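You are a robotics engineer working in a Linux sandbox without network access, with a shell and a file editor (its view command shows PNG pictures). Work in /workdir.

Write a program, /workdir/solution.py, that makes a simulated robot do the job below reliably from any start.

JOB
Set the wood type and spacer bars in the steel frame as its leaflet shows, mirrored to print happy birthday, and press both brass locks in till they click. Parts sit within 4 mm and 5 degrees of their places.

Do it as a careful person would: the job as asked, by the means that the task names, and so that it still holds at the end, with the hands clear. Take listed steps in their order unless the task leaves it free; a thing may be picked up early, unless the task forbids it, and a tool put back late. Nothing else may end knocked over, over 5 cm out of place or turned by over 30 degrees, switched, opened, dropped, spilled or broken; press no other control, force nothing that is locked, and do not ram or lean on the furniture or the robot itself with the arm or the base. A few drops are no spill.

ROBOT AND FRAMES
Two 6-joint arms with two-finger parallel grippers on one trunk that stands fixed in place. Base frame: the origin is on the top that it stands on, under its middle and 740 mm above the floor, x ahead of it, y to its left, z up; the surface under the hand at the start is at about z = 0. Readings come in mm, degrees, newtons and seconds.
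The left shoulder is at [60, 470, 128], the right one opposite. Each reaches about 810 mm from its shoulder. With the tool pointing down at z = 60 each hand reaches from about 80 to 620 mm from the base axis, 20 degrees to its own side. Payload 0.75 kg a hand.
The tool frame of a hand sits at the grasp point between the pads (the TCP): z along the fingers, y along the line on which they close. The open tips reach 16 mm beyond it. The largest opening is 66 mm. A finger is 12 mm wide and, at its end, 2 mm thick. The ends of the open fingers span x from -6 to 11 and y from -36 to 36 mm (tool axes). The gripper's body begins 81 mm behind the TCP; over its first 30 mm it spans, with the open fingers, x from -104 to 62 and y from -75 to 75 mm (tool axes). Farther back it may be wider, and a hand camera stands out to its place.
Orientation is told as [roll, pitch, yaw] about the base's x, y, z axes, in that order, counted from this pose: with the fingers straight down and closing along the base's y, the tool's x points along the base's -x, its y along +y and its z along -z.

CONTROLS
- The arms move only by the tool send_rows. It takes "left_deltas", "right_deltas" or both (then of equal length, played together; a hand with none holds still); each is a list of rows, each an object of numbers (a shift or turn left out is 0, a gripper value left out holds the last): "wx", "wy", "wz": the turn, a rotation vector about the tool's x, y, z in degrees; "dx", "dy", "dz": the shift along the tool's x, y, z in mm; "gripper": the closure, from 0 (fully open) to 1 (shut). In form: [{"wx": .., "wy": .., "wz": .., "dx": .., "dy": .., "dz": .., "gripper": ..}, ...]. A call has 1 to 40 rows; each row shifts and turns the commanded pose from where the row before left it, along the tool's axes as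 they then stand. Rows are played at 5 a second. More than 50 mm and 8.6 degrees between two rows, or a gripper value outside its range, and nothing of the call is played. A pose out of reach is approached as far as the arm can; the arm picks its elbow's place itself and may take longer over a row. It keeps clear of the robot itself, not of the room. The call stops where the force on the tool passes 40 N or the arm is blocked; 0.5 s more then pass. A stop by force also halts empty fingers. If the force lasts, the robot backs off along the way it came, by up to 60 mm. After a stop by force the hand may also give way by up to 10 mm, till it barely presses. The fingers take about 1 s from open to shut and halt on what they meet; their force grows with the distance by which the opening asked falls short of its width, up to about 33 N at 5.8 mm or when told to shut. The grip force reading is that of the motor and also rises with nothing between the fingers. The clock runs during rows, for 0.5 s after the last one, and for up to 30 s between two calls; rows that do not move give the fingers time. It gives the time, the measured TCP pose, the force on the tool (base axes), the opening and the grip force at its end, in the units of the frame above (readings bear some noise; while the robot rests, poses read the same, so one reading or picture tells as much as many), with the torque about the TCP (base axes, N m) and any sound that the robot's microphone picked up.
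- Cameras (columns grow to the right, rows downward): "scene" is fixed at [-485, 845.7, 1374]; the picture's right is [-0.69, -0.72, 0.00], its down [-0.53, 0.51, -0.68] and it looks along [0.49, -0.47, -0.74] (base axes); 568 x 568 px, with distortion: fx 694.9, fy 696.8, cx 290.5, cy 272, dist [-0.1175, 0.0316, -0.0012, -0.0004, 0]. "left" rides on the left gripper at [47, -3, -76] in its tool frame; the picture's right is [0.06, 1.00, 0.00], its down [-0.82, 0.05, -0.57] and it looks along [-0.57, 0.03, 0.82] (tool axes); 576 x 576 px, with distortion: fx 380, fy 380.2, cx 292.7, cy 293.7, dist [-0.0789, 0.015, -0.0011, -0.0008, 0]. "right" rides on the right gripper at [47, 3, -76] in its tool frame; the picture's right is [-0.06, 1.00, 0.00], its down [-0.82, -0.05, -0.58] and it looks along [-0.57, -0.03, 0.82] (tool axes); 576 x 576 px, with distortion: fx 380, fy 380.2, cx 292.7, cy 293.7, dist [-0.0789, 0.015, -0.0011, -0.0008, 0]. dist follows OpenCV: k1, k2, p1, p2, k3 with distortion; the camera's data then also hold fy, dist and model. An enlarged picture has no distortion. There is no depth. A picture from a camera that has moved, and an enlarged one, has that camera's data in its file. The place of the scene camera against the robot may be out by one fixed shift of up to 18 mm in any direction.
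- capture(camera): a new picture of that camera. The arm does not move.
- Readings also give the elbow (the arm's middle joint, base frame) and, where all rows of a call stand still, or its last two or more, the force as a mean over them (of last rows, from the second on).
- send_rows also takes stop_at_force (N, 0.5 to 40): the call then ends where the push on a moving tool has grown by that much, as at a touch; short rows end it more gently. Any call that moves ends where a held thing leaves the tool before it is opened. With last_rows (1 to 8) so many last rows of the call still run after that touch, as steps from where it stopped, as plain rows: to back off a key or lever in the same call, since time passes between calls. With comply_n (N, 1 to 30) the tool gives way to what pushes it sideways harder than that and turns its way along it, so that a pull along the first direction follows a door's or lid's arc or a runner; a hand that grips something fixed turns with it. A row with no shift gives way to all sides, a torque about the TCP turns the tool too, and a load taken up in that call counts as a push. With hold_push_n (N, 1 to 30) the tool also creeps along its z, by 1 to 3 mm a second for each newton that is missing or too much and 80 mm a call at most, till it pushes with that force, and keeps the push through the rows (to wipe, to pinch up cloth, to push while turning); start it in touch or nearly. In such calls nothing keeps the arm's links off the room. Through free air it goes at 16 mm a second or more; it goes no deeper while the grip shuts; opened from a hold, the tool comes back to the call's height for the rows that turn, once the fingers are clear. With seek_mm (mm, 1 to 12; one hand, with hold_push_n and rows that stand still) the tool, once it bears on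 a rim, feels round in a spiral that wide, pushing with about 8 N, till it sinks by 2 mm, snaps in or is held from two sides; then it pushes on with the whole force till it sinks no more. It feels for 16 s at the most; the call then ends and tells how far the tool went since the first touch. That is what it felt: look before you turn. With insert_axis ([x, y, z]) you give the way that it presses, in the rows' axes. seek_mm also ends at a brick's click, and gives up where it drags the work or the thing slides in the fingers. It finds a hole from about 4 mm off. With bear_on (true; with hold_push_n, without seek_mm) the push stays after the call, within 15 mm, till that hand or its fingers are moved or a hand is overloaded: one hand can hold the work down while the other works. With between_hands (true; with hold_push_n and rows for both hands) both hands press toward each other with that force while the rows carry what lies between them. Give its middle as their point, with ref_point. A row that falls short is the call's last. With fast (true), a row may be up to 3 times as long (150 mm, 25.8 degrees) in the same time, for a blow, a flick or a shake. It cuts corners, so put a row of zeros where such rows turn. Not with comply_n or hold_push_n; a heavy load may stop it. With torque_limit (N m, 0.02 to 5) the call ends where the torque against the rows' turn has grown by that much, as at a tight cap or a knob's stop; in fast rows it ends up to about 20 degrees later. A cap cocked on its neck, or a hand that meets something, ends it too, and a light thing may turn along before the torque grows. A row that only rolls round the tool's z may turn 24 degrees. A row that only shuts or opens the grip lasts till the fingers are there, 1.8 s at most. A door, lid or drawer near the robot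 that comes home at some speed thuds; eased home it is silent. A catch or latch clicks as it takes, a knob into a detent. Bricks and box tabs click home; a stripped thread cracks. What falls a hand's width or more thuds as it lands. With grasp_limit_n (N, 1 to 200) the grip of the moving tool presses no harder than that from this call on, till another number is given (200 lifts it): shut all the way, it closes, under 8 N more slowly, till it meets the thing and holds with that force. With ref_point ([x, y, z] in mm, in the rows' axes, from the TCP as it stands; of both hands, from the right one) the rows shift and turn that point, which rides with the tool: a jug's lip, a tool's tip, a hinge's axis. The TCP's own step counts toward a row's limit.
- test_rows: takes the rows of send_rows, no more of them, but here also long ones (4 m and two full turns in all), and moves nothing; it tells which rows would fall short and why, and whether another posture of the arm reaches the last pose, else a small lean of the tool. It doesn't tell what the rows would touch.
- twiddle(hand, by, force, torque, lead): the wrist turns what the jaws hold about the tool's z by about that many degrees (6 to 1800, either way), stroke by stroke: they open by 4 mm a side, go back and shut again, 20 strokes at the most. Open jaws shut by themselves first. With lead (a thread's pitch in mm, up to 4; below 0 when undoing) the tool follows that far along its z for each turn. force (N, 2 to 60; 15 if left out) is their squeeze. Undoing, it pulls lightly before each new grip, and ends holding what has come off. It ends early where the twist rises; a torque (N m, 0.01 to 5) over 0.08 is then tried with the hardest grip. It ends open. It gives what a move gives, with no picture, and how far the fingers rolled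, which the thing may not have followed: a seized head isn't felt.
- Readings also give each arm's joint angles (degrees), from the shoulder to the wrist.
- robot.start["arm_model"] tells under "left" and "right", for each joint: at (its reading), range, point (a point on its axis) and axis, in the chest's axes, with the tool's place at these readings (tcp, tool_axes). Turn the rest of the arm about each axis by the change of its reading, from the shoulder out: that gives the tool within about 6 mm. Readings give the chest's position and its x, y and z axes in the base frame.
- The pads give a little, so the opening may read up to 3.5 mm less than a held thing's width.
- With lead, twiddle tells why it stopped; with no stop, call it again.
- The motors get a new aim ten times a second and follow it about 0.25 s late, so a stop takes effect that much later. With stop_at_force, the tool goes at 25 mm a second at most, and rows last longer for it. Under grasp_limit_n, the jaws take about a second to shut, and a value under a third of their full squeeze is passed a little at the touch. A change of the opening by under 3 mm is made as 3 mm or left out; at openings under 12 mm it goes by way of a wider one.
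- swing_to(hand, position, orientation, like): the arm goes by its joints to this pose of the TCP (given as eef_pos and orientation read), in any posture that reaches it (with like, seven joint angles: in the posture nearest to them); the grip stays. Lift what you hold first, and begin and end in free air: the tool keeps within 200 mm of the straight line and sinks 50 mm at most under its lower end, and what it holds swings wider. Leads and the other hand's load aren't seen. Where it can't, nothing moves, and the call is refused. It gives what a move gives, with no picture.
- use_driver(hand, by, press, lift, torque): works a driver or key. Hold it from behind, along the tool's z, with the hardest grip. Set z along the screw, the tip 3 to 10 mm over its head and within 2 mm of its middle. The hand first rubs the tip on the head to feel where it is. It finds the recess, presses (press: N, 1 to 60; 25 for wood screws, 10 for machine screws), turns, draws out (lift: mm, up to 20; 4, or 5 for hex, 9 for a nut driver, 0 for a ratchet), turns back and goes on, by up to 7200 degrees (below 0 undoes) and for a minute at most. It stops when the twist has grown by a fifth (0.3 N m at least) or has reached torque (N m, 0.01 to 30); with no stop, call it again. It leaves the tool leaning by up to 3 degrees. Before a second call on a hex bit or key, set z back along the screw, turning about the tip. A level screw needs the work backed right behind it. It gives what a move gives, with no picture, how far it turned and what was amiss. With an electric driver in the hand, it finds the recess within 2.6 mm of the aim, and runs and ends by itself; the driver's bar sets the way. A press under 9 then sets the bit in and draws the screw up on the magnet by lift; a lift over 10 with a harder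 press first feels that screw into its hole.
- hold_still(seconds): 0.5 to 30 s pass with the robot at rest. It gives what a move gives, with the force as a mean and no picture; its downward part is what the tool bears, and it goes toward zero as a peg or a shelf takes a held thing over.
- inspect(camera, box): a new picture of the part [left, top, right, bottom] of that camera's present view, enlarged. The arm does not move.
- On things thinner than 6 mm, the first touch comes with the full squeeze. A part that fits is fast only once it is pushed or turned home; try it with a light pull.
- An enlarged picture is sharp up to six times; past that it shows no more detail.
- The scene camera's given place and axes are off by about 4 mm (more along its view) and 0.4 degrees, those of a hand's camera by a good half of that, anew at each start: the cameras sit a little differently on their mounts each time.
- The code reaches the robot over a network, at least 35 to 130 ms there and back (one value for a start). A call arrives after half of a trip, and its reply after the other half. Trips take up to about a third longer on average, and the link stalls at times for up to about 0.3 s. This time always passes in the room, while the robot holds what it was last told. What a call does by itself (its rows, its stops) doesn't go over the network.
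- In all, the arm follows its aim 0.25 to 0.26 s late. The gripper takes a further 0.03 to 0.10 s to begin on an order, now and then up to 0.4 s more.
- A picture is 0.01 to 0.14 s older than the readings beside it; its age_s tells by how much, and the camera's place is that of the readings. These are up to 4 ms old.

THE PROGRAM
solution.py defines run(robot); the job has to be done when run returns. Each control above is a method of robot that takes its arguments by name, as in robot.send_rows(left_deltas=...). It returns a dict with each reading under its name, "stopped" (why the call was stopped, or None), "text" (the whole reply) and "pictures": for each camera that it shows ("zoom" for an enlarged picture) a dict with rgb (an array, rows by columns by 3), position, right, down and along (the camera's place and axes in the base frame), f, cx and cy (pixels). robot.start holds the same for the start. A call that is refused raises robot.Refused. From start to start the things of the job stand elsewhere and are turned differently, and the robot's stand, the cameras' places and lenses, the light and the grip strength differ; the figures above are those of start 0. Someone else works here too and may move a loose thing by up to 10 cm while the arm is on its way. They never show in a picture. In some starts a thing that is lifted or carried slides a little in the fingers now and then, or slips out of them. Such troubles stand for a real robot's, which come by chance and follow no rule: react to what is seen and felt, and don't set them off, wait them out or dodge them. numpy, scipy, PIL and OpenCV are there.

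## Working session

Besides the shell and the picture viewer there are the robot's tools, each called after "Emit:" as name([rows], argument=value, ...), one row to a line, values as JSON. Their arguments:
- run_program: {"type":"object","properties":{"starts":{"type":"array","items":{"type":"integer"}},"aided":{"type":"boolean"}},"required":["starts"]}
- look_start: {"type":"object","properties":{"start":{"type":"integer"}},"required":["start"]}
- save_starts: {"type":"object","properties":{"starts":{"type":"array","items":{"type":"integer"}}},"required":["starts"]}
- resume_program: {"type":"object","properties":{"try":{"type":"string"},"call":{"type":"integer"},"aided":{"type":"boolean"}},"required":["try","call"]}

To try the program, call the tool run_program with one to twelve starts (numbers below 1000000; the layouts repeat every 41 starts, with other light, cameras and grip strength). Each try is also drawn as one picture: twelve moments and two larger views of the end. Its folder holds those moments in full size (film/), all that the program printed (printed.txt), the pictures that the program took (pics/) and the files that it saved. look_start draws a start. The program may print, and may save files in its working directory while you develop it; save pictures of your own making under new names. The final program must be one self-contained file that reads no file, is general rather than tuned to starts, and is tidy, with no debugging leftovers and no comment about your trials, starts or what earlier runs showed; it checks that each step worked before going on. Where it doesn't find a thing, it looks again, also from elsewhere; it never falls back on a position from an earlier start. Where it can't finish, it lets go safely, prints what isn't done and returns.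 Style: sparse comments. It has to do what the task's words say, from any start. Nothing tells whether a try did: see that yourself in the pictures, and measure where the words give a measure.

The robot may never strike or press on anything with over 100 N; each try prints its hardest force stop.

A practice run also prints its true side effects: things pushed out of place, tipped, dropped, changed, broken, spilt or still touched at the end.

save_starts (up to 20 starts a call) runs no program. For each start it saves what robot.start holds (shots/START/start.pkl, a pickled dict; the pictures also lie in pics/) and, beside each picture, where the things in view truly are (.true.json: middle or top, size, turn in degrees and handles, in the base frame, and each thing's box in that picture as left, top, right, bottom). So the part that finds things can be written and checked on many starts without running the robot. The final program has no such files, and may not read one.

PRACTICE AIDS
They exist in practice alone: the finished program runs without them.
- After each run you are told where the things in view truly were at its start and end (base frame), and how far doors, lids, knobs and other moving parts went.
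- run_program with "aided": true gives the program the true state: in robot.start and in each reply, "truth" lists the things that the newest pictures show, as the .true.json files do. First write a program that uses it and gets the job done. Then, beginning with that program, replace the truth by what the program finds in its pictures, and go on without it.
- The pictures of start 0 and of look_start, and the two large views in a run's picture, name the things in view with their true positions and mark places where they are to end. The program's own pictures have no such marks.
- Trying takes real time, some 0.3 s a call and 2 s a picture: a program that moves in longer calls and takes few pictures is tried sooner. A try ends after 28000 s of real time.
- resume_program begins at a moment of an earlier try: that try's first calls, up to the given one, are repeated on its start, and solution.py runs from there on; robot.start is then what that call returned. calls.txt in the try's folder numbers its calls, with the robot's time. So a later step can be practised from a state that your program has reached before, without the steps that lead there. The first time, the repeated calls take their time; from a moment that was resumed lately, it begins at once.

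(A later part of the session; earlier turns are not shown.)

```bash
cd /workdir/w; cat src/d_arm.py src/e_bench.py
```

```text
UPPER, FORE, HAND, BEND = 305.85, 300.0, 199.75, 11.23
LIMITS = np.array([[-120, 76.5], [-104, 70], [2, 178], [-175, 175], [-105, 126], [-175, 175.0]])
EASY = np.array([[-113, 75], [-97, 65], [28, 158], [-110, 110], [12, 121], [-168, 168.0]])


def adjoint(T):
    """Carries a small shift and turn (mm, degrees) out of T's axes."""
    R, p = T[:3, :3], T[:3, 3]
    A = np.zeros((6, 6))
    A[:3, :3] = A[3:, 3:] = R
    A[:3, 3:] = np.radians(np.cross(p, R.T).T)
    return A


class Model:
    """An arm's kinematics, and how its true place differs from its readings, learnt from pictures of the frame."""

    SPREAD = np.array([15, 2, 2, 4, 3, 4] + [100, 100, 3] + [0.3, 0.3, 0.3] + [0.4, 0.4, 0.4])
    NOISE = doubt(0.6, 0.6, 0.6, 0.15, 0.15, 0.15)

    def __init__(self, side):
        self.side = s = side
        self.shoulder = np.array([60, 470 * s, 128.0])
        axes = [[0.0598 * s, -0.8166, -0.5742], [0.9982, 0.0489 * s, 0.0344 * s], [0, -0.5752, 0.818]]
        self.mount = pose(Rotation.from_matrix(axes).as_matrix(), (47, -3 * s, -76))
        self.x, self.cov = np.zeros(len(self.SPREAD)), np.diag(self.SPREAD ** 2)
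        self.sightings = []

    def chain(self, q):
        A = Rz(-self.side * q[0])
        B = A @ Ry(q[1] + q[2])
        C = B @ Rz(-self.side * q[3])
        R = C @ Ry(q[4]) @ Rz(-self.side * q[5])
        elbow = self.shoulder + UPPER * (A @ Ry(q[1] + BEND))[:, 2]
        wrist = elbow + FORE * B[:, 2]
        axes = np.array([-self.side * A[:, 2], A[:, 1], A[:, 1], -self.side * B[:, 2], C[:, 1], -self.side * R[:, 2]])
        return pose(R, wrist + HAND * R[:, 2]), axes, np.array([self.shoulder] * 2 + [elbow] + [wrist] * 3)

    def forward(self, q):
        return self.chain(q)[0]

    def inverse(self, T):
        R, s = T[:3, :3], self.side
        w = T[:3, 3] - HAND * R[:, 2] - self.shoulder
        c = (w @ w - UPPER ** 2 - FORE ** 2) / (2 * UPPER * FORE)
        if abs(c) > 1:
            return None
        e = np.arccos(c)
        q0 = -s * np.degrees(np.arctan2(w[1], w[0]))
        q1 = np.degrees(np.arctan2(np.hypot(w[0], w[1]), w[2]) - np.arctan2(FORE * np.sin(e), UPPER + FORE * c)) - BEND
        q2 = np.degrees(e) + BEND
        M = (Rz(-s * q0) @ Ry(q1 + q2)).T @ R
        wrist = -s * np.arctan2(M[1, 2], M[0, 2]), np.arccos(np.clip(M[2, 2], -1, 1)), -s * np.arctan2(M[2, 1], -M[2, 0])
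        return np.r_[q0, q1, q2, np.degrees(wrist)]

    def loads(self, q):
        """How far each joint's outer mass hangs off its axis."""
        T, axes, points = self.chain(q)
        lever = np.cross(T[:3, 3] - 100 * T[:3, 2] - points, (0, 0, -1))
        out = np.zeros((6, 3))
        out[[1, 2, 3, 4], [0, 1, 2, 2]] = ((lever * axes).sum(1) / (0.1, 400, 300, 100, 100, 100))[1:5]
        return out

    def tool(self, q):
        return shift(*self.x[6:9]) @ self.forward(q + self.x[:6] + self.loads(q) @ self.x[12:])

    def joints(self, T):
        """The joint readings at which the tool truly stands at T."""
        q = self.inverse(shift(*-self.x[6:9]) @ T)
        return None if q is None else q - self.x[:6] - self.loads(q - self.x[:6]) @ self.x[12:]

    def camera(self, q):
        """The camera's pose, and how it moves (in its own axes) with each learnt value."""
        load = self.loads(q)
        T, axes, points = self.chain(q + self.x[:6] + load @ self.x[12:])
        C = T @ self.mount @ pose(turn(self.x[9:12]))
        R, J = C[:3, :3], np.zeros((6, len(self.x)))
        J[:3, :6], J[3:, :6] = np.radians(np.cross(axes, C[:3, 3] - points) @ R).T, (axes @ R).T
        J[:3, 6:9], J[3:, 9:12], J[:, 12:] = R.T, EYE, J[:, :6] @ load
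        return shift(*self.x[6:9]) @ C, J

    def camera_doubt(self, q):
        J = self.camera(q)[1]
        return J @ self.cov @ J.T + self.NOISE

    def learn(self, q, C, info):
        """Takes in that the camera stood at C, as sure as info says."""
        self.sightings.append((q, C, inv(inv(info + 1e-6 * np.eye(6)) + self.NOISE)))
        self.solve(3)

    def solve(self, rounds):
        for _ in range(rounds):
            A, b = np.diag(self.SPREAD ** -2.0), -self.x / self.SPREAD ** 2
            for i, (q, C, weight) in enumerate(self.sightings):
                model, J = self.camera(q)
                r = untwist(inv(model) @ C)
                if len(self.sightings) > 4:
                    weight = weight / (1 + r @ weight @ r / 30)
                A, b = A + J.T @ weight @ J, b + J.T @ weight @ r
            self.cov = inv(A)
            self.x = self.x + self.cov @ b


BODY = np.vstack([
    grid(np.linspace(-40, 62, 7), np.linspace(-75, 75, 9), (-81,)), grid((-40, 10, 62), (-75, 0, 75), (-115,)),
    grid((-60, -80, -104), np.linspace(-45, 45, 5), (-88,)), grid((-104,), (-45, 0, 45), (-135,)),
    grid((40, 55), (-20, 0, 20), (-74,)), grid((-45, 45), (-45, 45), (-160, -200, -235))])
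FINGER = np.array([(x, y, 16 - d) for d in (0, 4, 9, 15, 22, 30, 40, 52, 66, 82) for y in (0.04 * d, 1.5 + 0.32 * d)
                   for x in np.linspace(-1.5 - 0.17 * d, 8.6 + 0.24 * d, 3)])


def fingers(opening):
    one = FINGER + (0, opening / 2, 0)
    return np.vstack([one, one * (1, -1, 1)])


class Arm(Model):
    """Moves an arm. Weight and friction leave each joint short of its aim, so aims lead by that much."""

    PLAY = np.array([0.32, 0.1, 0.42, 0.13, 0.08, 0.28])
    SAG = np.array([0.97, 0.6, 0.48])

    def __init__(self, robot, name):
        super().__init__(1 if name == "left" else -1)
        self.robot, self.name = robot, name
        self.read(robot.start)
        self.goal, self.aim, self.adrift = self.q, self.aim_for(self.q), False
        self.held, self.lost, self.clicks = None, None, 0

    @property
    def T(self):
        return self.tool(self.q)

    def read(self, reply):
        R = Rotation.from_euler("xyz", reply[self.name + "_orientation"], degrees=True).as_matrix()
        self.q = self.inverse(pose(R @ DOWN, reply[self.name + "_eef_pos"]))
        if self.q is None:
            self.q = np.delete(np.array(reply[self.name + "_joint angles"], float), 2)
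        self.opening = reply[self.name + "_opening"]
        self.reply = reply

    def reaches(self, T, ease=0):
        """The joints for a pose if it lies within the arm's easy range, by ease degrees."""
        q = self.joints(T)
        spare = ease * np.array([0.25, 0.5, 1, 1, 1, 1])
        return q if q is not None and (q > EASY[:, 0] + spare).all() and (q < EASY[:, 1] - spare).all() else None

    def cramped(self, q):
        p = self.forward(q)[:3, 3]
        return p[0] < 190 or norm(p[:2] - self.shoulder[:2]) < 215 or q[2] > 138

    def objection(self, qs):
        """Why the robot, which keeps clear of itself, would cut a path short, if it would."""
        if not any(self.cramped(q) for q in qs):
            return None
        text = self.robot.test_rows(**{self.name + "_deltas": self.rows(qs)})["text"]
        return text if "fall short" in text else None

    def aim_for(self, q):
        return self.forward(q - self.loads(q) @ self.SAG)

    def rows(self, qs):
        aim, rows = self.aim, []
        for q in qs:
            T = self.aim_for(q)
            rows.append(dict(zip(("dx", "dy", "dz", "wx", "wy", "wz"), untwist(inv(aim) @ T).round(5).tolist())))
            aim = T
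        return rows

    def send(self, rows, **options):
        try:
            self.read(self.robot.send_rows(**{self.name + "_deltas": rows}, **options))
        except self.robot.Refused as reason:
            raise Mishap(f"a move was refused: {reason}")
        self.clicks += any(sound in str(self.reply.get("heard")) for sound in ("snap", "click"))
        if self.reply["stopped"]:
            self.goal, self.aim, self.adrift = self.q, self.aim_for(self.q), True
        if self.held and self.opening < self.held.width - 6:
            self.lost, self.held = Thing(self.held.part, self.T @ inv(self.held.G)), None
            raise Mishap(f"the {self.lost.part.name} slipped out of the hand")
        if self.reply["stopped"]:
            raise Mishap("the arm was stopped")

    def follow(self, qs, openings=(), touching=False, **options):
        """Plays joint waypoints, and openings given with the numbers of their rows."""
        aims, lead, last = [], np.zeros(6), self.goal
        for q in qs:
            lead = np.clip(lead + (q - last) / 0.03, -1, 1)
            aims.append(q + lead * (self.PLAY + 0.5 * np.abs(self.loads(q)[:, 0])))
            last = q
        rows = self.rows(aims + [aims[-1], aims[-1], last])
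        for i, opening in openings:
            rows[i]["gripper"] = float(np.clip(1 - opening / 66, 0, 1))
        for i in range(0, len(rows), 40):
            self.send(rows[i:i + 40], **options)
        self.goal, self.aim = last, self.aim_for(last)
        off = self.T[:3, 3] - self.tool(last)[:3, 3]
        held_up = 5 < norm(off) < 25 and off[2] > -0.4 * norm(off) and not options.get("fast")
        if not touching and not held_up:
            trust = 1.0 if self.adrift or np.abs(last - self.q).max() > 0.9 else 0.3
            self.goal, self.aim, self.adrift = self.q, self.aim_for(last + trust * (self.q - last)), False

    def swings(self, qs):
        """Waypoints along a path that is straight in the joints, eased at both ends."""
        qs = np.array([self.goal, *qs])
        fine = np.vstack([qs[:1]] + [np.linspace(a, b, 9)[1:] for a, b in zip(qs, qs[1:])])
        poses = [self.forward(q) for q in fine]
        steps = np.array([untwist(inv(a) @ b) for a, b in zip(poses, poses[1:])])
        time = np.r_[0, np.cumsum(np.abs(np.column_stack([norm(steps[:, :3], axis=1), steps[:, 3:]]) / (38, 7, 7, 14)).max(1) + 1e-6)]
        n = int(time[-1]) + 4
        speed = np.minimum(np.minimum(np.arange(n) + 0.7, n - np.arange(n) - 0.6) / 2.2, 1)
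        ticks = np.cumsum(speed) / speed.sum() * time[-1]
        return list(np.column_stack([np.interp(ticks, time, joint) for joint in fine.T]))

    def glide(self, path, pace=8, **options):
        """Goes along straight lines through true poses, pace mm a row. A number in the path is an opening to take there."""
        qs, openings, last = [], [], self.tool(self.goal)
        for T in path:
            if np.isscalar(T):
                qs += [qs[-1]] * 3 if qs else [self.goal]
                openings.append((len(qs) - 1, T))
                qs.append(qs[-1])
                continue
            d = untwist(inv(last) @ T)
            n = int(max(norm(d[:3]), 3 * norm(d[3:])) / pace) + 1
            qs += [self.joints(last @ twist(d * (i + 1) / n)) for i in range(n)]
            last = T
        if any(q is None or (q < LIMITS[:, 0]).any() or (q > LIMITS[:, 1]).any() for q in qs):
            raise Mishap("a straight move is out of reach")
        self.follow(qs, openings, **options)

    def settle(self, path, within=2.0):
        """Goes along a path in free air, and corrects what friction has left."""
        for _ in range(4):
            self.glide(path, 10)
            path = path[-1:]
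            off = untwist(inv(path[0]) @ self.T)
            if norm(off[:3]) < within and norm(off[3:]) < 0.6 * within:
                break
        if norm(off[:3]) > 5:
            raise Mishap("something is in the hand's way")

    def view(self):
        view = View(self.robot.capture(camera=self.name)["pictures"][self.name], self.camera(self.q)[0])
        view.tool = view.T @ inv(self.mount)
        for P in finger_points(self.opening, 1.0):
            view.cover(view.free, apply(view.tool, P))
        return view


def find_fingers(view, arm):
    """How far the fingers appear from where the camera's mount puts them."""
    view, shape, cov = view.unmasked(), finger_shape(arm.opening), doubt(3, 3, 3, 0.02, 0.02, 0.02)
    fits = [view.fit(shape, view.tool @ shift(x, y), cov, (6, 4, 2.5, 1.5, 1), mean=view.tool) for x, y in grid((-2, 0, 2), (-2, 0, 2))]
    return (inv(view.tool) @ max(fits, key=lambda f: f.quality).T)[:3, 3]


def octagon(x, y, apothem, top):
    return [(pose(Rz(a), (x, y, top / 2)), np.array([apothem, 0.415 * apothem, top / 2])) for a in (0, 45, 90, 135)]


ROBOT = octagon(0, 0, 55, 25) + octagon(0, 0, 30, 600)
for y in (-470, 470):
    ROBOT += octagon(60, y, 98, 14) + octagon(60, y, 68, 190)
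TABLE = span(-400, 1200, -900, 900, -100, 0)


class Obstacles:
    def __init__(self, boxes):
        T = np.array([b[0] for b in boxes])
        self.R, self.p, self.half = T[:, :3, :3], T[:, :3, 3], np.array([b[1] for b in boxes])

    def gaps(self, P, among=slice(None)):
        d = np.abs((P - self.p[among, None]) @ self.R[among]) - self.half[among, None]
        return norm(np.maximum(d, 0), axis=2) + np.minimum(d.max(2), 0)

    def clearance(self, P):
        mid = P.mean(0)
        near = self.gaps(mid[None])[:, 0] < norm(P - mid, axis=1).max() + 30
        return self.gaps(P, near).min() if near.any() else 30.0

    def room(self, T, opening, spare=5):
        """How clear a hand is of everything; its body keeps some more distance than its fingers."""
        return min(self.clearance(apply(T, fingers(opening))), self.clearance(apply(T, BODY)) - spare)


class Bench:
    """What is known of the work place, and the ways to look at it and to move about in it."""

    def __init__(self, robot):
        self.robot = robot
        self.arms = [Arm(robot, "left"), Arm(robot, "right")]
        self.frame, self.slab = None, None
        self.things, self.placed = [], []
        self.active = None

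    def leaflet(self):
        x0, x1, y0, y1 = self.slab if self.slab else (0, 480, -50, 50)
        return moved(pose(Ry(15), (x1 - 2, (y0 + y1) / 2, 0)), [span(0, 120, -217, 217, 0, 340)])

    def set_parts(self):
        return [Thing(t.part, self.frame @ t.T).box for t in self.placed]

    def obstacles(self, without=None):
        boxes = [TABLE, *ROBOT, *self.leaflet(), *[t.box for t in self.things if t is not without]]
        if self.slab:
            boxes += [span(*self.slab, 0, SLAB), *moved(self.frame, FRAME.solids), *self.set_parts()]
        else:
            boxes += [span(0, 700, -600, 600, 0, 35)]
        return Obstacles(boxes)

    def rests_at(self, xy):
        """How a part may rest at a place: its lean, the ground's height, and how unsure that lean is."""
        x0, x1, y0, y1 = self.slab
        out = np.array([x0 - xy[0], xy[0] - x1, y0 - xy[1], xy[1] - y1])
        rests = [(EYE, SLAB, 1.0)] * int(out.max() < 14) + [(EYE, 0.0, 1.0)] * int(out.max() > 0)
        if out.max() < 28:
            rests += [((Ry(-22), Ry(22), Rx(22), Rx(-22))[k], 5.5, 5.0) for k in np.flatnonzero(out > -12)]
        return rests

    def use(self, arm):
        """Clears the middle of the other arm."""
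        if self.active is not arm:
            self.active = other = self.arms[arm.side > 0]
            self.travel(other, pose(DOWN, (250, other.side * 340, 230)))
            self.active = arm

    def routes(self, arm, T, opening):
        """Lists of joint waypoints from here to T that keep the hand and its load clear."""
        goal = arm.reaches(T)
        if goal is None:
            return
        obstacles, here = self.obstacles(), arm.tool(arm.goal)
        load = apply(inv(arm.held.G), arm.held.part.rim[0]) if arm.held else np.zeros((1, 3))

        def room(q):
            T = arm.tool(q)
            return min(obstacles.room(T, max(opening, arm.opening)), obstacles.clearance(apply(T, load)))

        def lifted(T, z, reach=None):
            p = T[:3, 3] if reach is None else arm.shoulder + reach * unit((T[:3, 3] - arm.shoulder) * (1, 1, 0))
            return arm.reaches(pose(T[:3, :3], (*p[:2], max(z, T[2, 3]))))

        hubs = [arm.reaches(pose(Rz(arm.side * a) @ DOWN, (300, arm.side * 230, z))) for z in (120, 190) for a in (0, -90, 90)]
        ways = [[]] + [[lifted(here, z), lifted(T, z)] for z in (100, 140, 200)]
        ways += [[lifted(here, z), lifted(here, z, 330), *via, lifted(T, z, 330), lifted(T, z)]
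                 for via in [[]] + [[hub] for hub in hubs] for z in (110, 190)]
        first, last, tight = room(arm.goal), room(goal), []
        for way in ways:
            qs = [arm.goal] + [q for q in way if q is not None] + [goal]
            path = np.vstack([np.linspace(a, b, int(np.abs(b - a) @ (0.5, 0.5, 0.4, 0.2, 0.2, 0.1)) + 2) for a, b in zip(qs, qs[1:])])
            gone = np.minimum(first - 1 + 0.8 * np.abs(path - path[0]).sum(1), last - 1 + 0.8 * np.abs(path - goal).sum(1))
            worst = min(room(q) - min(18, need) for q, need in zip(path, gone))
            if worst >= 0:
                yield arm.swings(qs[1:])
            elif worst > -13:
                tight.append((-worst, qs[1:]))
        for _, qs in sorted(tight, key=lambda t: t[0]):
            yield arm.swings(qs)

    def route(self, arm, T, opening, onward=()):
        """The first route that the robot accepts, as well as the poses to be taken after it."""
        for qs in itertools.islice(self.routes(arm, T, opening), 8):
            objection = arm.objection(qs[::len(qs) // 30 + 1] + qs[-1:] + [arm.joints(T) for T in onward])
            if objection is None:
                return qs
            if "no clear posture" in objection:
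                break
        return None

    def travel(self, arm, T, opening=None):
        self.use(arm)
        qs = self.route(arm, T, opening or 0)
        if qs is None:
            raise Mishap("no clear way for the arm")
        arm.follow(qs, [] if opening is None else [(0, opening)], fast=True)
        if norm(arm.T[:3, 3] - T[:3, 3]) > 20:
            raise Mishap("the arm did not get through")

    def outlooks(self, arm, point, far, toward=EYE[2]):
        """Hand poses from which the camera sees a point from about the given side, best first."""
        ray = arm.mount[:3, :3] @ unit(np.array([0, -0.28, 1]))
        found = []
        for yaw, tilt in itertools.product(range(0, 360, 15), range(-30, 31, 10)):
            R = Rz(yaw) @ Ry(tilt) @ DOWN
            T = pose(R, point - R @ (far * ray + arm.mount[:3, 3]))
            q = arm.reaches(T, 4)
            if q is not None and abs(q[3]) < 80:
                found.append((angle(-R @ ray, toward) + 0.03 * np.abs(q - arm.q).sum(), T))
        obstacles = self.obstacles()
        return ((cost, T) for cost, T in sorted(found, key=lambda f: f[0]) if obstacles.room(T, 66) > 15)

    def look(self, arm, point, far, toward=EYE[2]):
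        for _, T in itertools.islice(self.outlooks(arm, point, far, toward), 0, 60, 3):
            try:
                self.travel(arm, T, None if arm.held else 66)
                return arm.view()
            except Mishap:
                if arm.lost:
                    raise
        return None

    def nearest_arm(self, p):
        return self.arms[int(p[1] < 0)]

    def calibrate(self, arm):
        """Learns from several pictures of the frame where the hand and its camera truly are."""
        s = arm.side
        guesses = [(300, 0), (320, 110 * s), (320, -90 * s), (220, 0), (400, 0)]
        for guess in ([] if self.frame is None else [self.frame[:2, 3]]) + guesses:
            view = self.look(arm, np.array([guess[0], guess[1] + 30 * s, 20]), 310)
            fit = view and search_frame(view, guess)
            if fit and fit.quality > 0.5 and len(fit.match) > 130:
                break
        else:
            raise Failure("the steel frame is not to be seen")
        if self.frame is None:
            self.frame = level(fit.T, SLAB)
        tips = []
        for step in ((0, 60, 130, -90, 0), (0, 40, 120, 0, 0), (0, 30, 120, 90, 25), (0, -20, 95, 90, 25), None):
            if fit.quality > 0.5:
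                A = adjoint(inv(fit.T) @ view.T)
                tips.append(find_fingers(view, arm))
                arm.learn(arm.q, self.frame @ inv(fit.T) @ view.T, A.T @ fit.info @ A / 10)
            if step is None:
                break
            x, y, z, yaw, tilt = step
            T = self.frame @ pose(Rz(s * yaw) @ Ry(tilt) @ DOWN, (x, s * y, z))
            self.travel(arm, next(M @ T for M in (shift(y=s * d) for d in range(0, 200, 20)) if arm.reaches(M @ T, 5) is not None))
            view = arm.view()
            fit = max(search_frame(view, self.frame[:2, 3], 40), track(view, FRAME, self.frame, doubt(9, 9, 9, 3, 3, 3), spread=3.0),
                      key=lambda f: f.match.sum())
        if len(tips) < 4:
            raise Failure("the frame's pictures disagree")
        arm.mount = shift(*-np.median(tips, 0)) @ arm.mount
        arm.solve(3)

    def align(self):
        """Turns and shifts all that was learnt so that the two shoulders stand where they truly do."""
        left, right = feet = [arm.shoulder + arm.x[6:9] * (1, 1, 0) for arm in self.arms]
        yaw = np.degrees(np.arctan2(*(left - right)[:2]))
        M = shift(*(self.arms[0].shoulder + self.arms[1].shoulder) / 2) @ pose(Rz(yaw)) @ shift(*-(left + right) / 2)
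        self.frame = M @ self.frame
        for arm, foot in zip(self.arms, feet):
            arm.x[0] -= arm.side * yaw
            arm.x[6:8] = (apply(M, foot) - arm.shoulder)[:2]

    def measure_slab(self, views):
        """The slab's sides are where grey turns to the table's colour."""
        centre, reach, mm = self.frame[:2, 3], 560, 2.0
        sums, counts = 0, 0
        for view in views:
            plan = Plan(view, centre, SLAB, reach, mm)
            red = plan.warp(view.log[..., 0] - view.log[..., 1])
            xy = np.dstack(np.meshgrid(*[np.arange(plan.size) * mm] * 2)) + plan.origin
            good = cv2.erode(plan.free, np.ones((7, 7))) * (norm(xy - view.eye[:2], axis=2) < 260)
            slopes = np.array([cv2.Sobel(red, -1, 1, 0, ksize=5), cv2.Sobel(red, -1, 0, 1, ksize=5)])
            sums, counts = sums + np.tanh(slopes / 4) * good, counts + good
        slopes, offsets = sums / np.maximum(counts, 1), np.arange(plan.size) * mm - reach
        sides = []
        for axis, (least, across) in enumerate(((95, 380), (200, 120))):
            band = np.abs(offsets) < across
            profile = slopes[0][band].sum(0) if axis == 0 else slopes[1][:, band].sum(1)
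            sides += [centre[axis] + offsets[(s * profile * (s * offsets > least) * (s * offsets < 2.6 * least)).argmax()] for s in (-1, 1)]
        self.slab = tuple(sides)

    def notice(self, view, centre, reach, target=None):
        """Brings the list of loose things up to date from a picture."""
        for box in [*ROBOT, *self.leaflet(), *moved(self.frame, [span(-82, 82, -98, 98, 0, RIM)]), *self.set_parts()]:
            view.cover(view.free, corners(box))
        finder = Finder(view, centre, reach, self.rests_at)
        kept = []
        for thing in self.things:
            P = apply(thing.T, thing.part.rim[0])
            others = [t.box for t in self.things if t is not thing]
            inside = (np.abs(finder.flat(P) - finder.size / 2) < finder.size / 2 - 8).all(1)
            shown = (view.sees(P) & inside & ~hidden(P, view.eye, others)).mean()
            if thing is target or shown > 0.6 and not thing.sure:
                if shown < 0.8:
                    kept.append(thing)
                continue
            if shown > 0.8 and finder.confirm(thing, others).score < 0.4 * min(thing.score, 150):
                continue
            kept.append(thing)
            if thing.sure:
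                finder.erase(thing)
        weak = [t for t in self.things if t not in kept and not t.sure and t is not target]
        seeds = [target.p] if target and target.part.kind != "bar" else []
        found = [t for t in finder.everything(target is not None, seeds) if -30 < t.p[0] < 640 and abs(t.p[1]) < 580
                 and norm((t.p - self.nearest_arm(t.p).shoulder)[:2]) > 115]
        for thing in found:
            ray = view.eye - thing.p
            sunk = min(ground for _, ground, _ in self.rests_at(thing.p)) - corners(thing.box)[:, 2].min() - 0.7
            thing.T = shift(*ray / ray[2] * np.clip(sunk, 0, 3)) @ thing.T
            thing.close = norm(ray) < 210 and thing.whole > 0.9
        if target in kept and any(t.overlaps(target) and t.whole > 0.6 and t.score > 0.5 * target.score for t in found):
            kept.remove(target)
        self.things = []
        rivals = kept + found + [t for t in weak if t.score > 80 and any(t.overlaps(f) for f in found)]
        for thing in sorted(rivals, key=lambda t: -t.strength * (2 if t.close and t in found else 1)):
            if not any(thing.overlaps(t) for t in self.things):
                self.things.append(thing)
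        return [t for t in found if t in self.things]

    def survey_views(self, arm, turn=0):
        spots = ((470, 90), (470, 310), (310, 390), (140, 320), (100, 150), (290, 200))
        toward = unit(np.array([np.cos(2.1 * turn), np.sin(2.1 * turn), 3])) if turn else EYE[2]
        for x, y in spots:
            view = self.look(arm, np.array([x, arm.side * y, 20.0]), 300, toward)
            if view:
                yield view

    def explore(self):
        for arm in self.arms:
            self.calibrate(arm)
        self.align()
        views = [view for arm in self.arms[::-1] for view in self.survey_views(arm)]
        self.measure_slab(views)
        for view in views:
            self.notice(view, view.eye, 250)
```

```bash
cd /workdir/w; cat src/c_view.py src/c_wfind.py
```

```text
def finger_points(opening, grow=0.0):
    """The corners of the two fingers in the tool frame."""
    out = []
    for s in (-1, 1):
        out.append(np.array([(x, s * (opening / 2 + y), 16 - d)
                             for d in (-grow, 85) for x in (-1.5 - grow - 0.17 * d, 8.6 + grow + 0.24 * d)
                             for y in (0.04 * d - grow, 1.5 + grow + 0.32 * d)]))
    return out


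def sample(im, uv, mode=cv2.INTER_LINEAR):
    flat = uv.reshape(-1, uv.shape[-2], 2).astype(np.float32)
    return cv2.remap(im, flat, None, mode).reshape(uv.shape[:-1] + im.shape[2:])


class View:
    """An undistorted picture and the pose T of its camera."""

    def __init__(self, pic, T):
        self.T, self.f, self.c = T, pic["f"], np.array([pic["cx"], pic["cy"]])
        self.K = np.array([[self.f, 0, self.c[0]], [0, self.f, self.c[1]], [0, 0, 1]])
        lens = self.K.copy()
        lens[1, 1] = pic.get("fy", self.f)
        self.rgb = cv2.undistort(np.ascontiguousarray(pic["rgb"]), lens, np.array(pic.get("dist", [0.0] * 5)), None, self.K)
        self.log = cv2.GaussianBlur(np.log(self.rgb.astype(np.float32) + 25), (0, 0), 0.7)
        self.free = self.all()

    def all(self):
        return np.pad(np.ones(np.subtract(self.rgb.shape[:2], 6), np.uint8), 3)

    def unmasked(self):
        view = copy.copy(self)
        view.free = self.all()
        return view

    @property
    def eye(self):
        return self.T[:3, 3]

    def pixels(self, Pc):
        return Pc[..., :2] / np.maximum(Pc[..., 2:], 5) * self.f + self.c

    def project(self, P):
        return self.pixels(apply(inv(self.T), P))

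    def cover(self, mask, P, value=0):
        """Paints over the hull of some points."""
        Pc = apply(inv(self.T), P)
        front, back = Pc[Pc[:, 2] >= 6], Pc[Pc[:, 2] < 6]
        cuts = [a + (b - a) * (a[2] - 6) / (a[2] - b[2]) for a in front for b in back]
        if len(front):
            cv2.fillConvexPoly(mask, cv2.convexHull(np.round(self.pixels(np.array([*front, *cuts]))).astype(np.int32)), value)

    def sees(self, P):
        return sample(self.free, self.project(P)[None], cv2.INTER_NEAREST)[0] > 0

    def letter_match(self, part, T):
        """How well a block's face shows its letter at each of the poses T, and how much of it shows."""
        uv = self.project(part.face @ T[:, :3, :3].transpose(0, 2, 1) + T[:, None, :3, 3])
        seen = sample(self.free, uv, cv2.INTER_NEAREST)
        a, b = (unit(seen * (m - ((m * seen).sum(1) / (seen.sum(1) + 1e-6))[:, None]))
                for m in (sample(self.log, uv) @ (-2, 0, 1), part.pattern))
        return (a * b).sum(1), seen.mean(1)

    def edge_offsets(self, uv, t, sigma):
        """How far from each point, across its edge, the picture has an edge, and how clear that is."""
        n = t[:, ::-1] * (1, -1)
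        s = np.arange(-int(2 * sigma) - 2, int(2 * sigma) + 2.1, 0.5)
        Q = uv[:, None] + n[:, None] * s[:, None]
        line = sum(sample(self.log, Q + t[:, None] * k) for k in (-1.5, 0, 1.5)) / 3
        free = sample(self.free, Q, cv2.INTER_NEAREST)
        G = norm(line[:, 4:] - line[:, :-4], axis=2)
        a, b, c = G[:, :-2], G[:, 1:-1], G[:, 2:]
        peak = np.tanh(b / 0.25) * (b >= a) * (b > c) * free[:, 5:-1] * free[:, 1:-5]
        k = (peak * np.exp(-0.5 * (s[3:-3] / sigma) ** 2)).argmax(1)
        a, b, c, peak = (m[np.arange(len(k)), k] for m in (a, b, c, peak))
        return n, s[3:-3][k] + 0.25 * (a - c) / np.minimum(a - 2 * b + c, -1e-6) * (peak > 0), peak

    def fit(self, shape, T, cov, sigmas=(4, 2.5, 1.5, 1), others=(), mean=None):
        """Moves a shape from T onto the picture's edges; cov is the doubt of mean, in the shape's axes."""
        mean, prior = T if mean is None else mean, inv(cov)
        seen = ~hidden(shape.P, apply(inv(T), self.eye), shape.solids) & ~hidden(apply(T, shape.P), self.eye, others)
        seen &= self.sees(apply(T, shape.P))
        P, D = shape.P[seen], shape.D[seen]
        if len(P) < 8:
            return Fit(T, np.zeros((6, 6)), seen, np.zeros(len(P)))
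        for sigma in sigmas:
            M = inv(self.T) @ T
            Pc = apply(M, P)
            uv = self.pixels(Pc)
            n, r, clear = self.edge_offsets(uv, unit(self.pixels(Pc + 0.5 * D @ M[:3, :3].T) - uv), sigma)
            g = (np.column_stack([n, -(n * Pc[:, :2]).sum(1) / Pc[:, 2]]) * self.f / Pc[:, 2:]) @ M[:3, :3]
            J = np.hstack([g, np.radians(np.cross(P, g))])
            pull, x = prior @ untwist(inv(mean) @ T), np.zeros(6)
            for _ in range(4):
                w = clear * np.exp(-0.5 * (r / sigma) ** 2) / (1 + (2 * (r - J @ x) / sigma) ** 2) / sigma ** 2
                info = J.T @ (J * w[:, None])
                x = np.linalg.solve(info + prior, J.T @ (w * r) - pull)
            T = T @ twist(x)
        return Fit(T, info, seen, clear * np.exp(-0.5 * ((r - J @ x) / sigma) ** 2))


class Fit:
    def __init__(self, T, info, seen, match):
        self.T, self.info, self.seen, self.match = T, info, seen, match
        self.quality = match.sum() / (len(match) + 5)


def doubt(*sigmas):
    return np.diag(np.square(np.array(sigmas, float)))


class Plan:
    """A view laid out flat on the level z around a centre, with maps of its edges by direction."""

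    def __init__(self, view, centre, z, reach, mm):
        self.view, self.z, self.mm = view, z, mm
        self.size = 2 * int(reach / mm) + 1
        self.origin = np.asarray(centre[:2], float) - mm * (self.size // 2)
        W = inv(view.T)
        self.H = view.K @ np.column_stack([W[:3, 0] * mm, W[:3, 1] * mm, apply(W, (*self.origin, z))])
        blur = 0.4 * mm * view.f / norm(view.eye - (*centre[:2], z))
        self.free = self.warp(view.free, cv2.INTER_NEAREST)
        soft = cv2.GaussianBlur(self.warp(cv2.GaussianBlur(view.log, (0, 0), blur)), (0, 0), 0.7)
        gx, gy = cv2.Sobel(soft, -1, 1, 0) / 8, cv2.Sobel(soft, -1, 0, 1) / 8
        xx, xy, yy = ((a * b).sum(2) for a, b in ((gx, gx), (gx, gy), (gy, gy)))
        clear = np.tanh(np.sqrt(xx + yy) / 0.07) * cv2.erode(self.free, np.ones((3, 3))) / (xx + yy + 1e-9)
        self.maps = []
        for a in np.arange(8) * np.pi / 4:
            agree = np.maximum((xx - yy) * np.cos(a) + 2 * xy * np.sin(a), 0) * clear
            self.maps.append(agree.astype(np.float32))

    def warp(self, im, mode=cv2.INTER_LINEAR):
        return cv2.warpPerspective(im, self.H, (self.size,) * 2, flags=mode | cv2.WARP_INVERSE_MAP)

    def flat(self, P):
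        eye = self.view.eye
        xy = eye[:2] + (P[..., :2] - eye[:2]) * (self.z - eye[2]) / (P[..., 2:] - eye[2])
        return (xy - self.origin) / self.mm

    def edges(self, P, D):
        """Places and map numbers of edge points."""
        uv = self.flat(P)
        t = self.flat(P + D) - uv
        return uv, np.round(np.arctan2(t[..., 0], -t[..., 1]) / (np.pi / 8)).astype(int) % 8


def search_frame(view, guess, reach=130):
    """The frame's pose in a view whose camera pose is still rough."""
    plan = Plan(view, guess, SLAB + RIM, reach + 150, 2.0)
    maps = [cv2.GaussianBlur(m, (0, 0), 0.8) for m in plan.maps]
    n, found = int(reach / 2), []
    for yaw, z in itertools.product(range(-20, 21, 4), (-15, 0, 15)):
        T = pose(Rz(yaw), (*guess[:2], SLAB + z))
        keep = ~hidden(FRAME.P, apply(inv(T), view.eye), FRAME.solids)
        uv, k = plan.edges(apply(T, FRAME.P[keep][::2]), FRAME.D[keep][::2] @ T[:3, :3].T)
        uv = np.clip(np.round(uv).astype(int), n, plan.size - n - 1)
        score = sum(maps[c][v - n:v + n + 1, u - n:u + n + 1] for (u, v), c in zip(uv, k)) / len(k)
        i, j = np.unravel_index(score.argmax(), score.shape)
        found.append((score.max(), shift(2 * (j - n), 2 * (i - n)) @ T))
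    fits = []
    for _, T in sorted(found, key=lambda f: -f[0])[:6]:
        for sigmas in ((6, 5, 4, 3), (3, 2, 1.5, 1, 1)):
            fit = view.fit(FRAME, T, doubt(20, 20, 20, 5, 5, 5), sigmas)
            T = fit.T
        fits.append(fit)
    return max(fits, key=lambda f: f.match.sum())


def track(view, shape, T, cov, others=(), spread=2.0):
    """A shape's pose in a view, near T."""
    starts = spread * np.array([(0, 0, 0), (1, 1, 0), (1, -1, 0), (-1, 1, 0), (-1, -1, 0), (0, 0, 1), (0, 0, -1)])
    sigmas = max(3, spread * view.f / norm(view.eye - T[:3, 3])), 3, 2, 1.5, 1
    fits = [view.fit(shape, T @ shift(*d), cov, sigmas, others, T) for d in starts]
    return max(fits, key=lambda f: f.match.sum())


RESTS = dict(up=EYE, side=Rx(90), other_side=Rx(-90), end=Ry(90), other_end=Ry(-90), down=Rx(180))
YAWS = np.array([pose(Rz(a)) for a in range(0, 360, 12)])


class Thing:
    def __init__(self, part, T, score=0.0, slot=None):
        self.part, self.T, self.score, self.slot = part, T, score, slot
        self.lead, self.quality, self.whole, self.close, self.tries = 0.0, 0.0, 1.0, False, 0

    @property
    def p(self):
        return self.T[:3, 3]

    @property
    def box(self):
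        return self.T @ self.part.bulk[0], self.part.bulk[1]

    @property
    def upright(self):
        return self.T[2, 2] > 0.75

    @property
    def strength(self):
        return self.score / dict(block=125, lock=170, bar=450)[self.part.kind]

    @property
    def sure(self):
        return self.strength > 1 and self.lead > 20 and self.whole > 0.9

    def overlaps(self, other):
        mine, its = (apply(t.T, 0.5 * t.part.rim[0] * (1, 1.8 if t.part.kind == "bar" else 1, 1)) for t in (self, other))
        return min(distance(mine, other.box).min(), distance(its, self.box).min()) < 0

    def like(self, other):
        """Whether the two would be handled alike."""
        same_way = angle(self.T[:3, 2], other.T[:3, 2]) < 40 or self.part.kind == "bar"
        if not (self.upright or other.upright):
            return same_way and self.part.kind == other.part.kind
        turned = self.T[:3, 0] @ other.T[:3, 0]
        return same_way and self.part is other.part and (abs(turned) if self.part.twofold else turned) > 0.8


def step(x, low, high):
    return np.clip((x - low) / (high - low), 0, 1)


class Finder(Plan):
    """Finds parts in a view by trying their edges, ink and colours at all likely poses."""

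    def __init__(self, view, centre, reach, rests_at):
        super().__init__(view, centre, SLAB + 14, reach, 1.0)
        self.rests_at = rests_at
        L = cv2.GaussianBlur(np.log(self.warp(view.rgb).astype(np.float32) + 10), (0, 0), 0.8)
        red, yellow = L[..., 0] - L[..., 1], 2.2 * L[..., 1] - L[..., 2] - 1.2 * L[..., 0]
        usual = np.median(yellow[self.free > 0]) if self.free.any() else 0.0
        yellow = yellow - usual
        grey = L[..., :2].mean(2)
        dark = np.tanh(cv2.morphologyEx(grey, cv2.MORPH_BLACKHAT, np.ones((11, 11), np.uint8)) / 0.3)
        brass = step(yellow, 0.3, 0.55)
        glare = step(L[..., 1], 5.45, 5.53)
        ruddy = cv2.morphologyEx((red - 0.8 * yellow) * self.free, cv2.MORPH_TOPHAT, np.ones((35, 35), np.uint8))
        self.orange = step(ruddy, 0.1, 0.22) * step(L[..., 0], 4.2, 4.6) * step(-yellow, -0.06, 0) * self.free
        dull = 1 - step(L[..., 0], 3.6, 4.3)
        wood = 0.6 * step(yellow, 0, 0.12) - 0.2 - 0.8 * dark - brass - self.orange - dull
        colours = [wood, 2 * dark - 0.7, 1.2 * brass + 0.4 * glare * (1 - brass) - 0.4 - dull, 1.2 * self.orange - 0.6]
        busy = [cv2.blur(cv2.blur(np.maximum(m - 0.25, 0), (37, 37)), (21, 21)) for m in self.maps]
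        self.busy = np.max([np.sqrt(np.abs(busy[k] * busy[k + 4])) for k in range(4)], 0) * self.free
        self.maps = (np.array([m - 0.3 for m in self.maps] + colours) * self.free).astype(np.float32)

    def probes(self, part, T):
        """For poses T of a part: where to look in which map, and with what weight."""
        R, p = T[:, :3, :3].transpose(0, 2, 1), T[:, None, :3, 3]
        eye = (self.view.eye - p) @ T[:, :3, :3]
        P, D = part.rim
        seen = ((np.abs(P) > part.half - 0.01) & (np.sign(P) * eye > np.abs(P))).any(2)
        uv, k = self.edges(P @ R + p, D @ R)
        length = np.sqrt(1 - (unit(eye - P) * D).sum(2) ** 2) * 8 * part.half.sum() / len(P)
        S = part.spots
        area = np.maximum((unit(eye - S[:, :3]) * S[:, 3:6]).sum(2), 0) * S[:, 6] * 0.2
        kind = np.broadcast_to(S[:, 7].astype(int), area.shape)
        return np.hstack([uv, self.flat(S[:, :3] @ R + p)]), np.hstack([k, kind]), np.hstack([seen * length, area])

    def scan(self, part, T, reach, stride):
        """The best level shift of each pose, with its score."""
        uv, k, w = self.probes(part, T)
        order = np.argsort(w == 0, axis=1, kind="stable")[:, :(w > 0).sum(1).max()]
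        pick = np.arange(len(T))[:, None], order
        uv, k, w = np.round(uv[pick]).astype(int) - reach, k[pick], w[pick].astype(np.float32)
        w *= ((uv >= 0) & (uv < self.size - 2 * reach)).all(2)
        uv = np.clip(uv, 0, self.size - 2 * reach - 1)
        windows = sliding_window_view(self.maps, (2 * reach + 1,) * 2, (1, 2))[..., ::stride, ::stride]
        n = windows.shape[-1]
        score = (w[:, None] @ windows[k, uv[..., 1], uv[..., 0]].reshape(*k.shape, -1))[:, 0]
        best, T = score.argmax(1), T.copy()
        T[:, :2, 3] += np.column_stack([best % n, best // n]) * stride - reach
        return score.max(1), T

    def likeness(self, part, T):
        """How well a part's face shows its letter or its ribs."""
        facing = unit(self.view.eye - apply(T, (0, 0, part.half[2]))) @ T[:3, 2]
        if part.kind == "bar" or facing < 0.2:
            return 0
        if part.kind == "block":
            (match,), (seen,) = self.view.letter_match(part, T[None])
            return 150 * facing * seen * (match - 0.6) * (seen >= 0.3)
        u = np.arange(-17.5, 17.5, 0.5)
        P = apply(T, grid((-2.5, 0, 2.5), u, part.half[2:]))
        seen = self.view.sees(P).mean()
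        line = sample(self.view.log, self.view.project(P)[None])[0, :, 1].reshape(3, -1).mean(0)
        line = line - np.polyval(np.polyfit(u, line, 3), u)
        ribs = abs(line @ np.exp(2j * np.pi * u / 5)) / len(u) / (line.std() + 0.02)
        return 200 * min(2 * facing, 1) * seen * (ribs - 0.22) * (seen >= 0.3)

    def settle(self, part, T, others, loose):
        """Fits a part to the edges and scores it."""
        A = np.kron(np.eye(2), T[:3, :3].T)
        cov = A @ doubt(3, 3, 1.5 + loose / 3, loose, loose, 5) @ A.T
        k = self.view.f / norm(self.view.eye - T[:3, 3])
        fit = self.view.fit(part, T, cov, (1.5 * k, k, max(1, 0.6 * k), max(0.8, 0.4 * k)), others)
        uv, k, w = self.probes(part, fit.T[None])
        colour = [sample(self.maps[c], uv[:, k[0] == c])[0] @ w[0, k[0] == c] for c in set(k[0]) if c >= WOOD]
        body = fit.seen[:part.body].sum()
        edges = (fit.match[:body] - 0.35).sum() * 8 * part.half.sum() / part.body + (fit.match[body:] - 0.35).sum()
        off = untwist(inv(T) @ fit.T)
        thing = Thing(part, fit.T, edges + sum(colour) + self.likeness(part, fit.T) - off @ inv(cov) @ off)
        thing.quality = fit.quality
        thing.whole = self.view.sees(apply(fit.T, part.P[:part.body])).mean()
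        return thing

    def identify(self, uv, any_rest=False, others=()):
        """The best explanation of what lies near a point of the plan."""
        xy = self.origin + uv
        tries = []
        for lean, ground, loose in self.rests_at(xy):
            for part in PARTS.values():
                if part.kind == "bar":
                    continue
                rests = ["up"]
                if part.kind == "lock":
                    rests += ["end", "side"] if any_rest else ["end"]
                elif part.name in ("I", "H", "flower") and loose < 2:
                    rests += ["side", "end", "down"] if any_rest else ["side"]
                elif any_rest and loose < 2:
                    rests += ["side", "other_side"]
                T = np.vstack([shift(*xy, ground + part.drop(RESTS[rest])) @ pose(lean)
                               @ YAWS[:15 if part.twofold and rest in ("up", "down") or part.kind == "lock" else 30] @ pose(RESTS[rest])
                               for rest in rests])
                score, T = self.scan(part, T, 14, 2)
                tries += [(score[i], part, T[i], loose) for i in np.argsort(-score)[:4]]
        tries.sort(key=lambda t: -t[0])
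        if tries[0][0] < 25:
            return None
        closer = []
        for _, part, T, loose in tries[:24]:
            turns = np.array([pose(Rz(a) @ T[:3, :3], T[:3, 3]) for a in (-6, -3, 0, 3, 6)])
            score, turns = self.scan(part, turns, 3, 1)
            closer.append((score.max(), part, turns[score.argmax()], loose))
        closer.sort(key=lambda t: -t[0])
        things = [self.settle(part, T, others, loose) for _, part, T, loose in closer[:7]]
        return self.best(things + [self.turned_over(t) for t in things if t.part.kind == "lock"])

    def turned_over(self, thing):
        other = copy.copy(thing)
        other.T = thing.T @ pose(Ry(180))
        other.score += self.likeness(thing.part, other.T) - self.likeness(thing.part, thing.T)
        return other

    @staticmethod
    def best(things):
        best = max(things, key=lambda t: t.score)
        best.lead = best.score - max([t.score for t in things if not best.like(t)] + [0.6 * best.score])
        return best

    def bars(self, others=()):
        bar, out = PARTS["bar"], []
        n, labels = cv2.connectedComponents(cv2.morphologyEx((self.orange > 0.5).astype(np.uint8), cv2.MORPH_OPEN, np.ones((5, 5))))
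        for label in range(1, n):
            uv = np.argwhere(labels == label)[:, ::-1]
            if len(uv) < 700:
                continue
            axis = np.linalg.eigh(np.cov(uv.T))[1][:, 1]
            mid = self.origin + uv.mean(0)
            if any(distance(np.r_[mid, t.p[2]], t.box) < 5 for t in out):
                continue
            tries = []
            for ground in {g for _, g, loose in self.rests_at(mid) if loose < 2}:
                yaw = np.degrees(np.arctan2(-axis[0], axis[1]))
                T = [pose(Rz(yaw + a), (*mid, ground + bar.half[2])) @ shift(y=s)
                     for a in (-6, -3, 0, 3, 6) for s in range(-66, 67, 12)]
                score, T = self.scan(bar, np.array(T), 6, 2)
                thing = self.settle(bar, T[score.argmax()], others, 3.0)
                tries.append(thing)
            out.append(self.best(tries))
        return [t for t in out if t.score > 200 and t.quality > 0.5]

    def fallen(self, part, uv, drop):
        """The best pose of a part that came to rest anyhow near a point of the plan; drop sets poses down on the ground."""
        if part.kind == "bar":
            T = [pose(Rz(a) @ Rx(b) @ Ry(c)) @ shift(y=d) for a, b, c, d in grid(range(0, 180, 4), (-7, 0, 7), (-25, 0, 25), range(-72, 73, 24))]
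        else:
            leans = [EYE] + [turn(a * Rz(d)[:, 0]) for a in (20, 38) for d in range(0, 360, 45)]
            T = [pose(lean @ Rz(a) @ rest) for lean in leans for a in range(0, 360, 15) for rest in RESTS.values()]
        T = shift(*self.origin + uv, self.z) @ np.array(T)
        nods = np.array([pose(turn(a)) for a in np.vstack([[0, 0, 0], EYE, -EYE]) * (2.5 if part.kind == "bar" else 7)])
        for reach, stride, keep in ((14, 2, 60), (4, 1, 30), (3, 1, 12)):
            score, T = map(np.concatenate, zip(*[self.scan(part, drop(T[i:i + 200]), reach, stride) for i in range(0, len(T), 200)]))
            best = T[np.argsort(-score - 8 * (np.abs(T[:, 2, :3]).max(1) > 0.997))[:keep]]
            T = (best[:, None] @ nods).reshape(-1, 4, 4)
        return max((self.settle(part, T, (), 4.0) for T in drop(best)), key=lambda t: t.score)

    def confirm(self, thing, others=()):
        """A known thing, fitted anew."""
        T = np.array([pose(Rz(a) @ thing.T[:3, :3], thing.p) for a in (-3, 0, 3)])
        score, T = self.scan(thing.part, T, 6, 1)
        return self.settle(thing.part, T[score.argmax()], others, 1.5)

    def outline(self, box):
        hull = cv2.convexHull(np.round(self.flat(corners(box))).astype(np.int32))
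        return cv2.fillConvexPoly(np.zeros((self.size,) * 2, np.uint8), hull, 1)

    def erase(self, thing):
        mask = self.outline(thing.box)
        self.maps[:, cv2.erode(mask, np.ones((5, 5))) > 0] = -0.1
        self.busy[cv2.dilate(mask, np.ones((17, 17))) > 0] = 0

    def everything(self, any_rest=False, seeds=()):
        found = self.bars()
        for thing in found:
            self.erase(thing)
        seeds = [np.round(p[:2] - self.origin).astype(int) for p in seeds]
        while seeds or self.busy.max() > 0.022:
            uv = seeds.pop() if seeds else np.array(np.unravel_index(self.busy.argmax(), self.busy.shape)[::-1])
            thing = self.identify(uv, any_rest)
            cv2.circle(self.busy, uv.tolist(), 18, 0, -1)
            if thing and thing.score > 25 and not thing.sure and np.abs(thing.p[:2] - self.origin - uv).max() > 10:
                again = self.identify(np.round(thing.p[:2] - self.origin), any_rest)
                thing = again if again and again.score > thing.score else thing
            if thing and thing.score > 40:
                found.append(thing)
                self.erase(thing)
        return found
```

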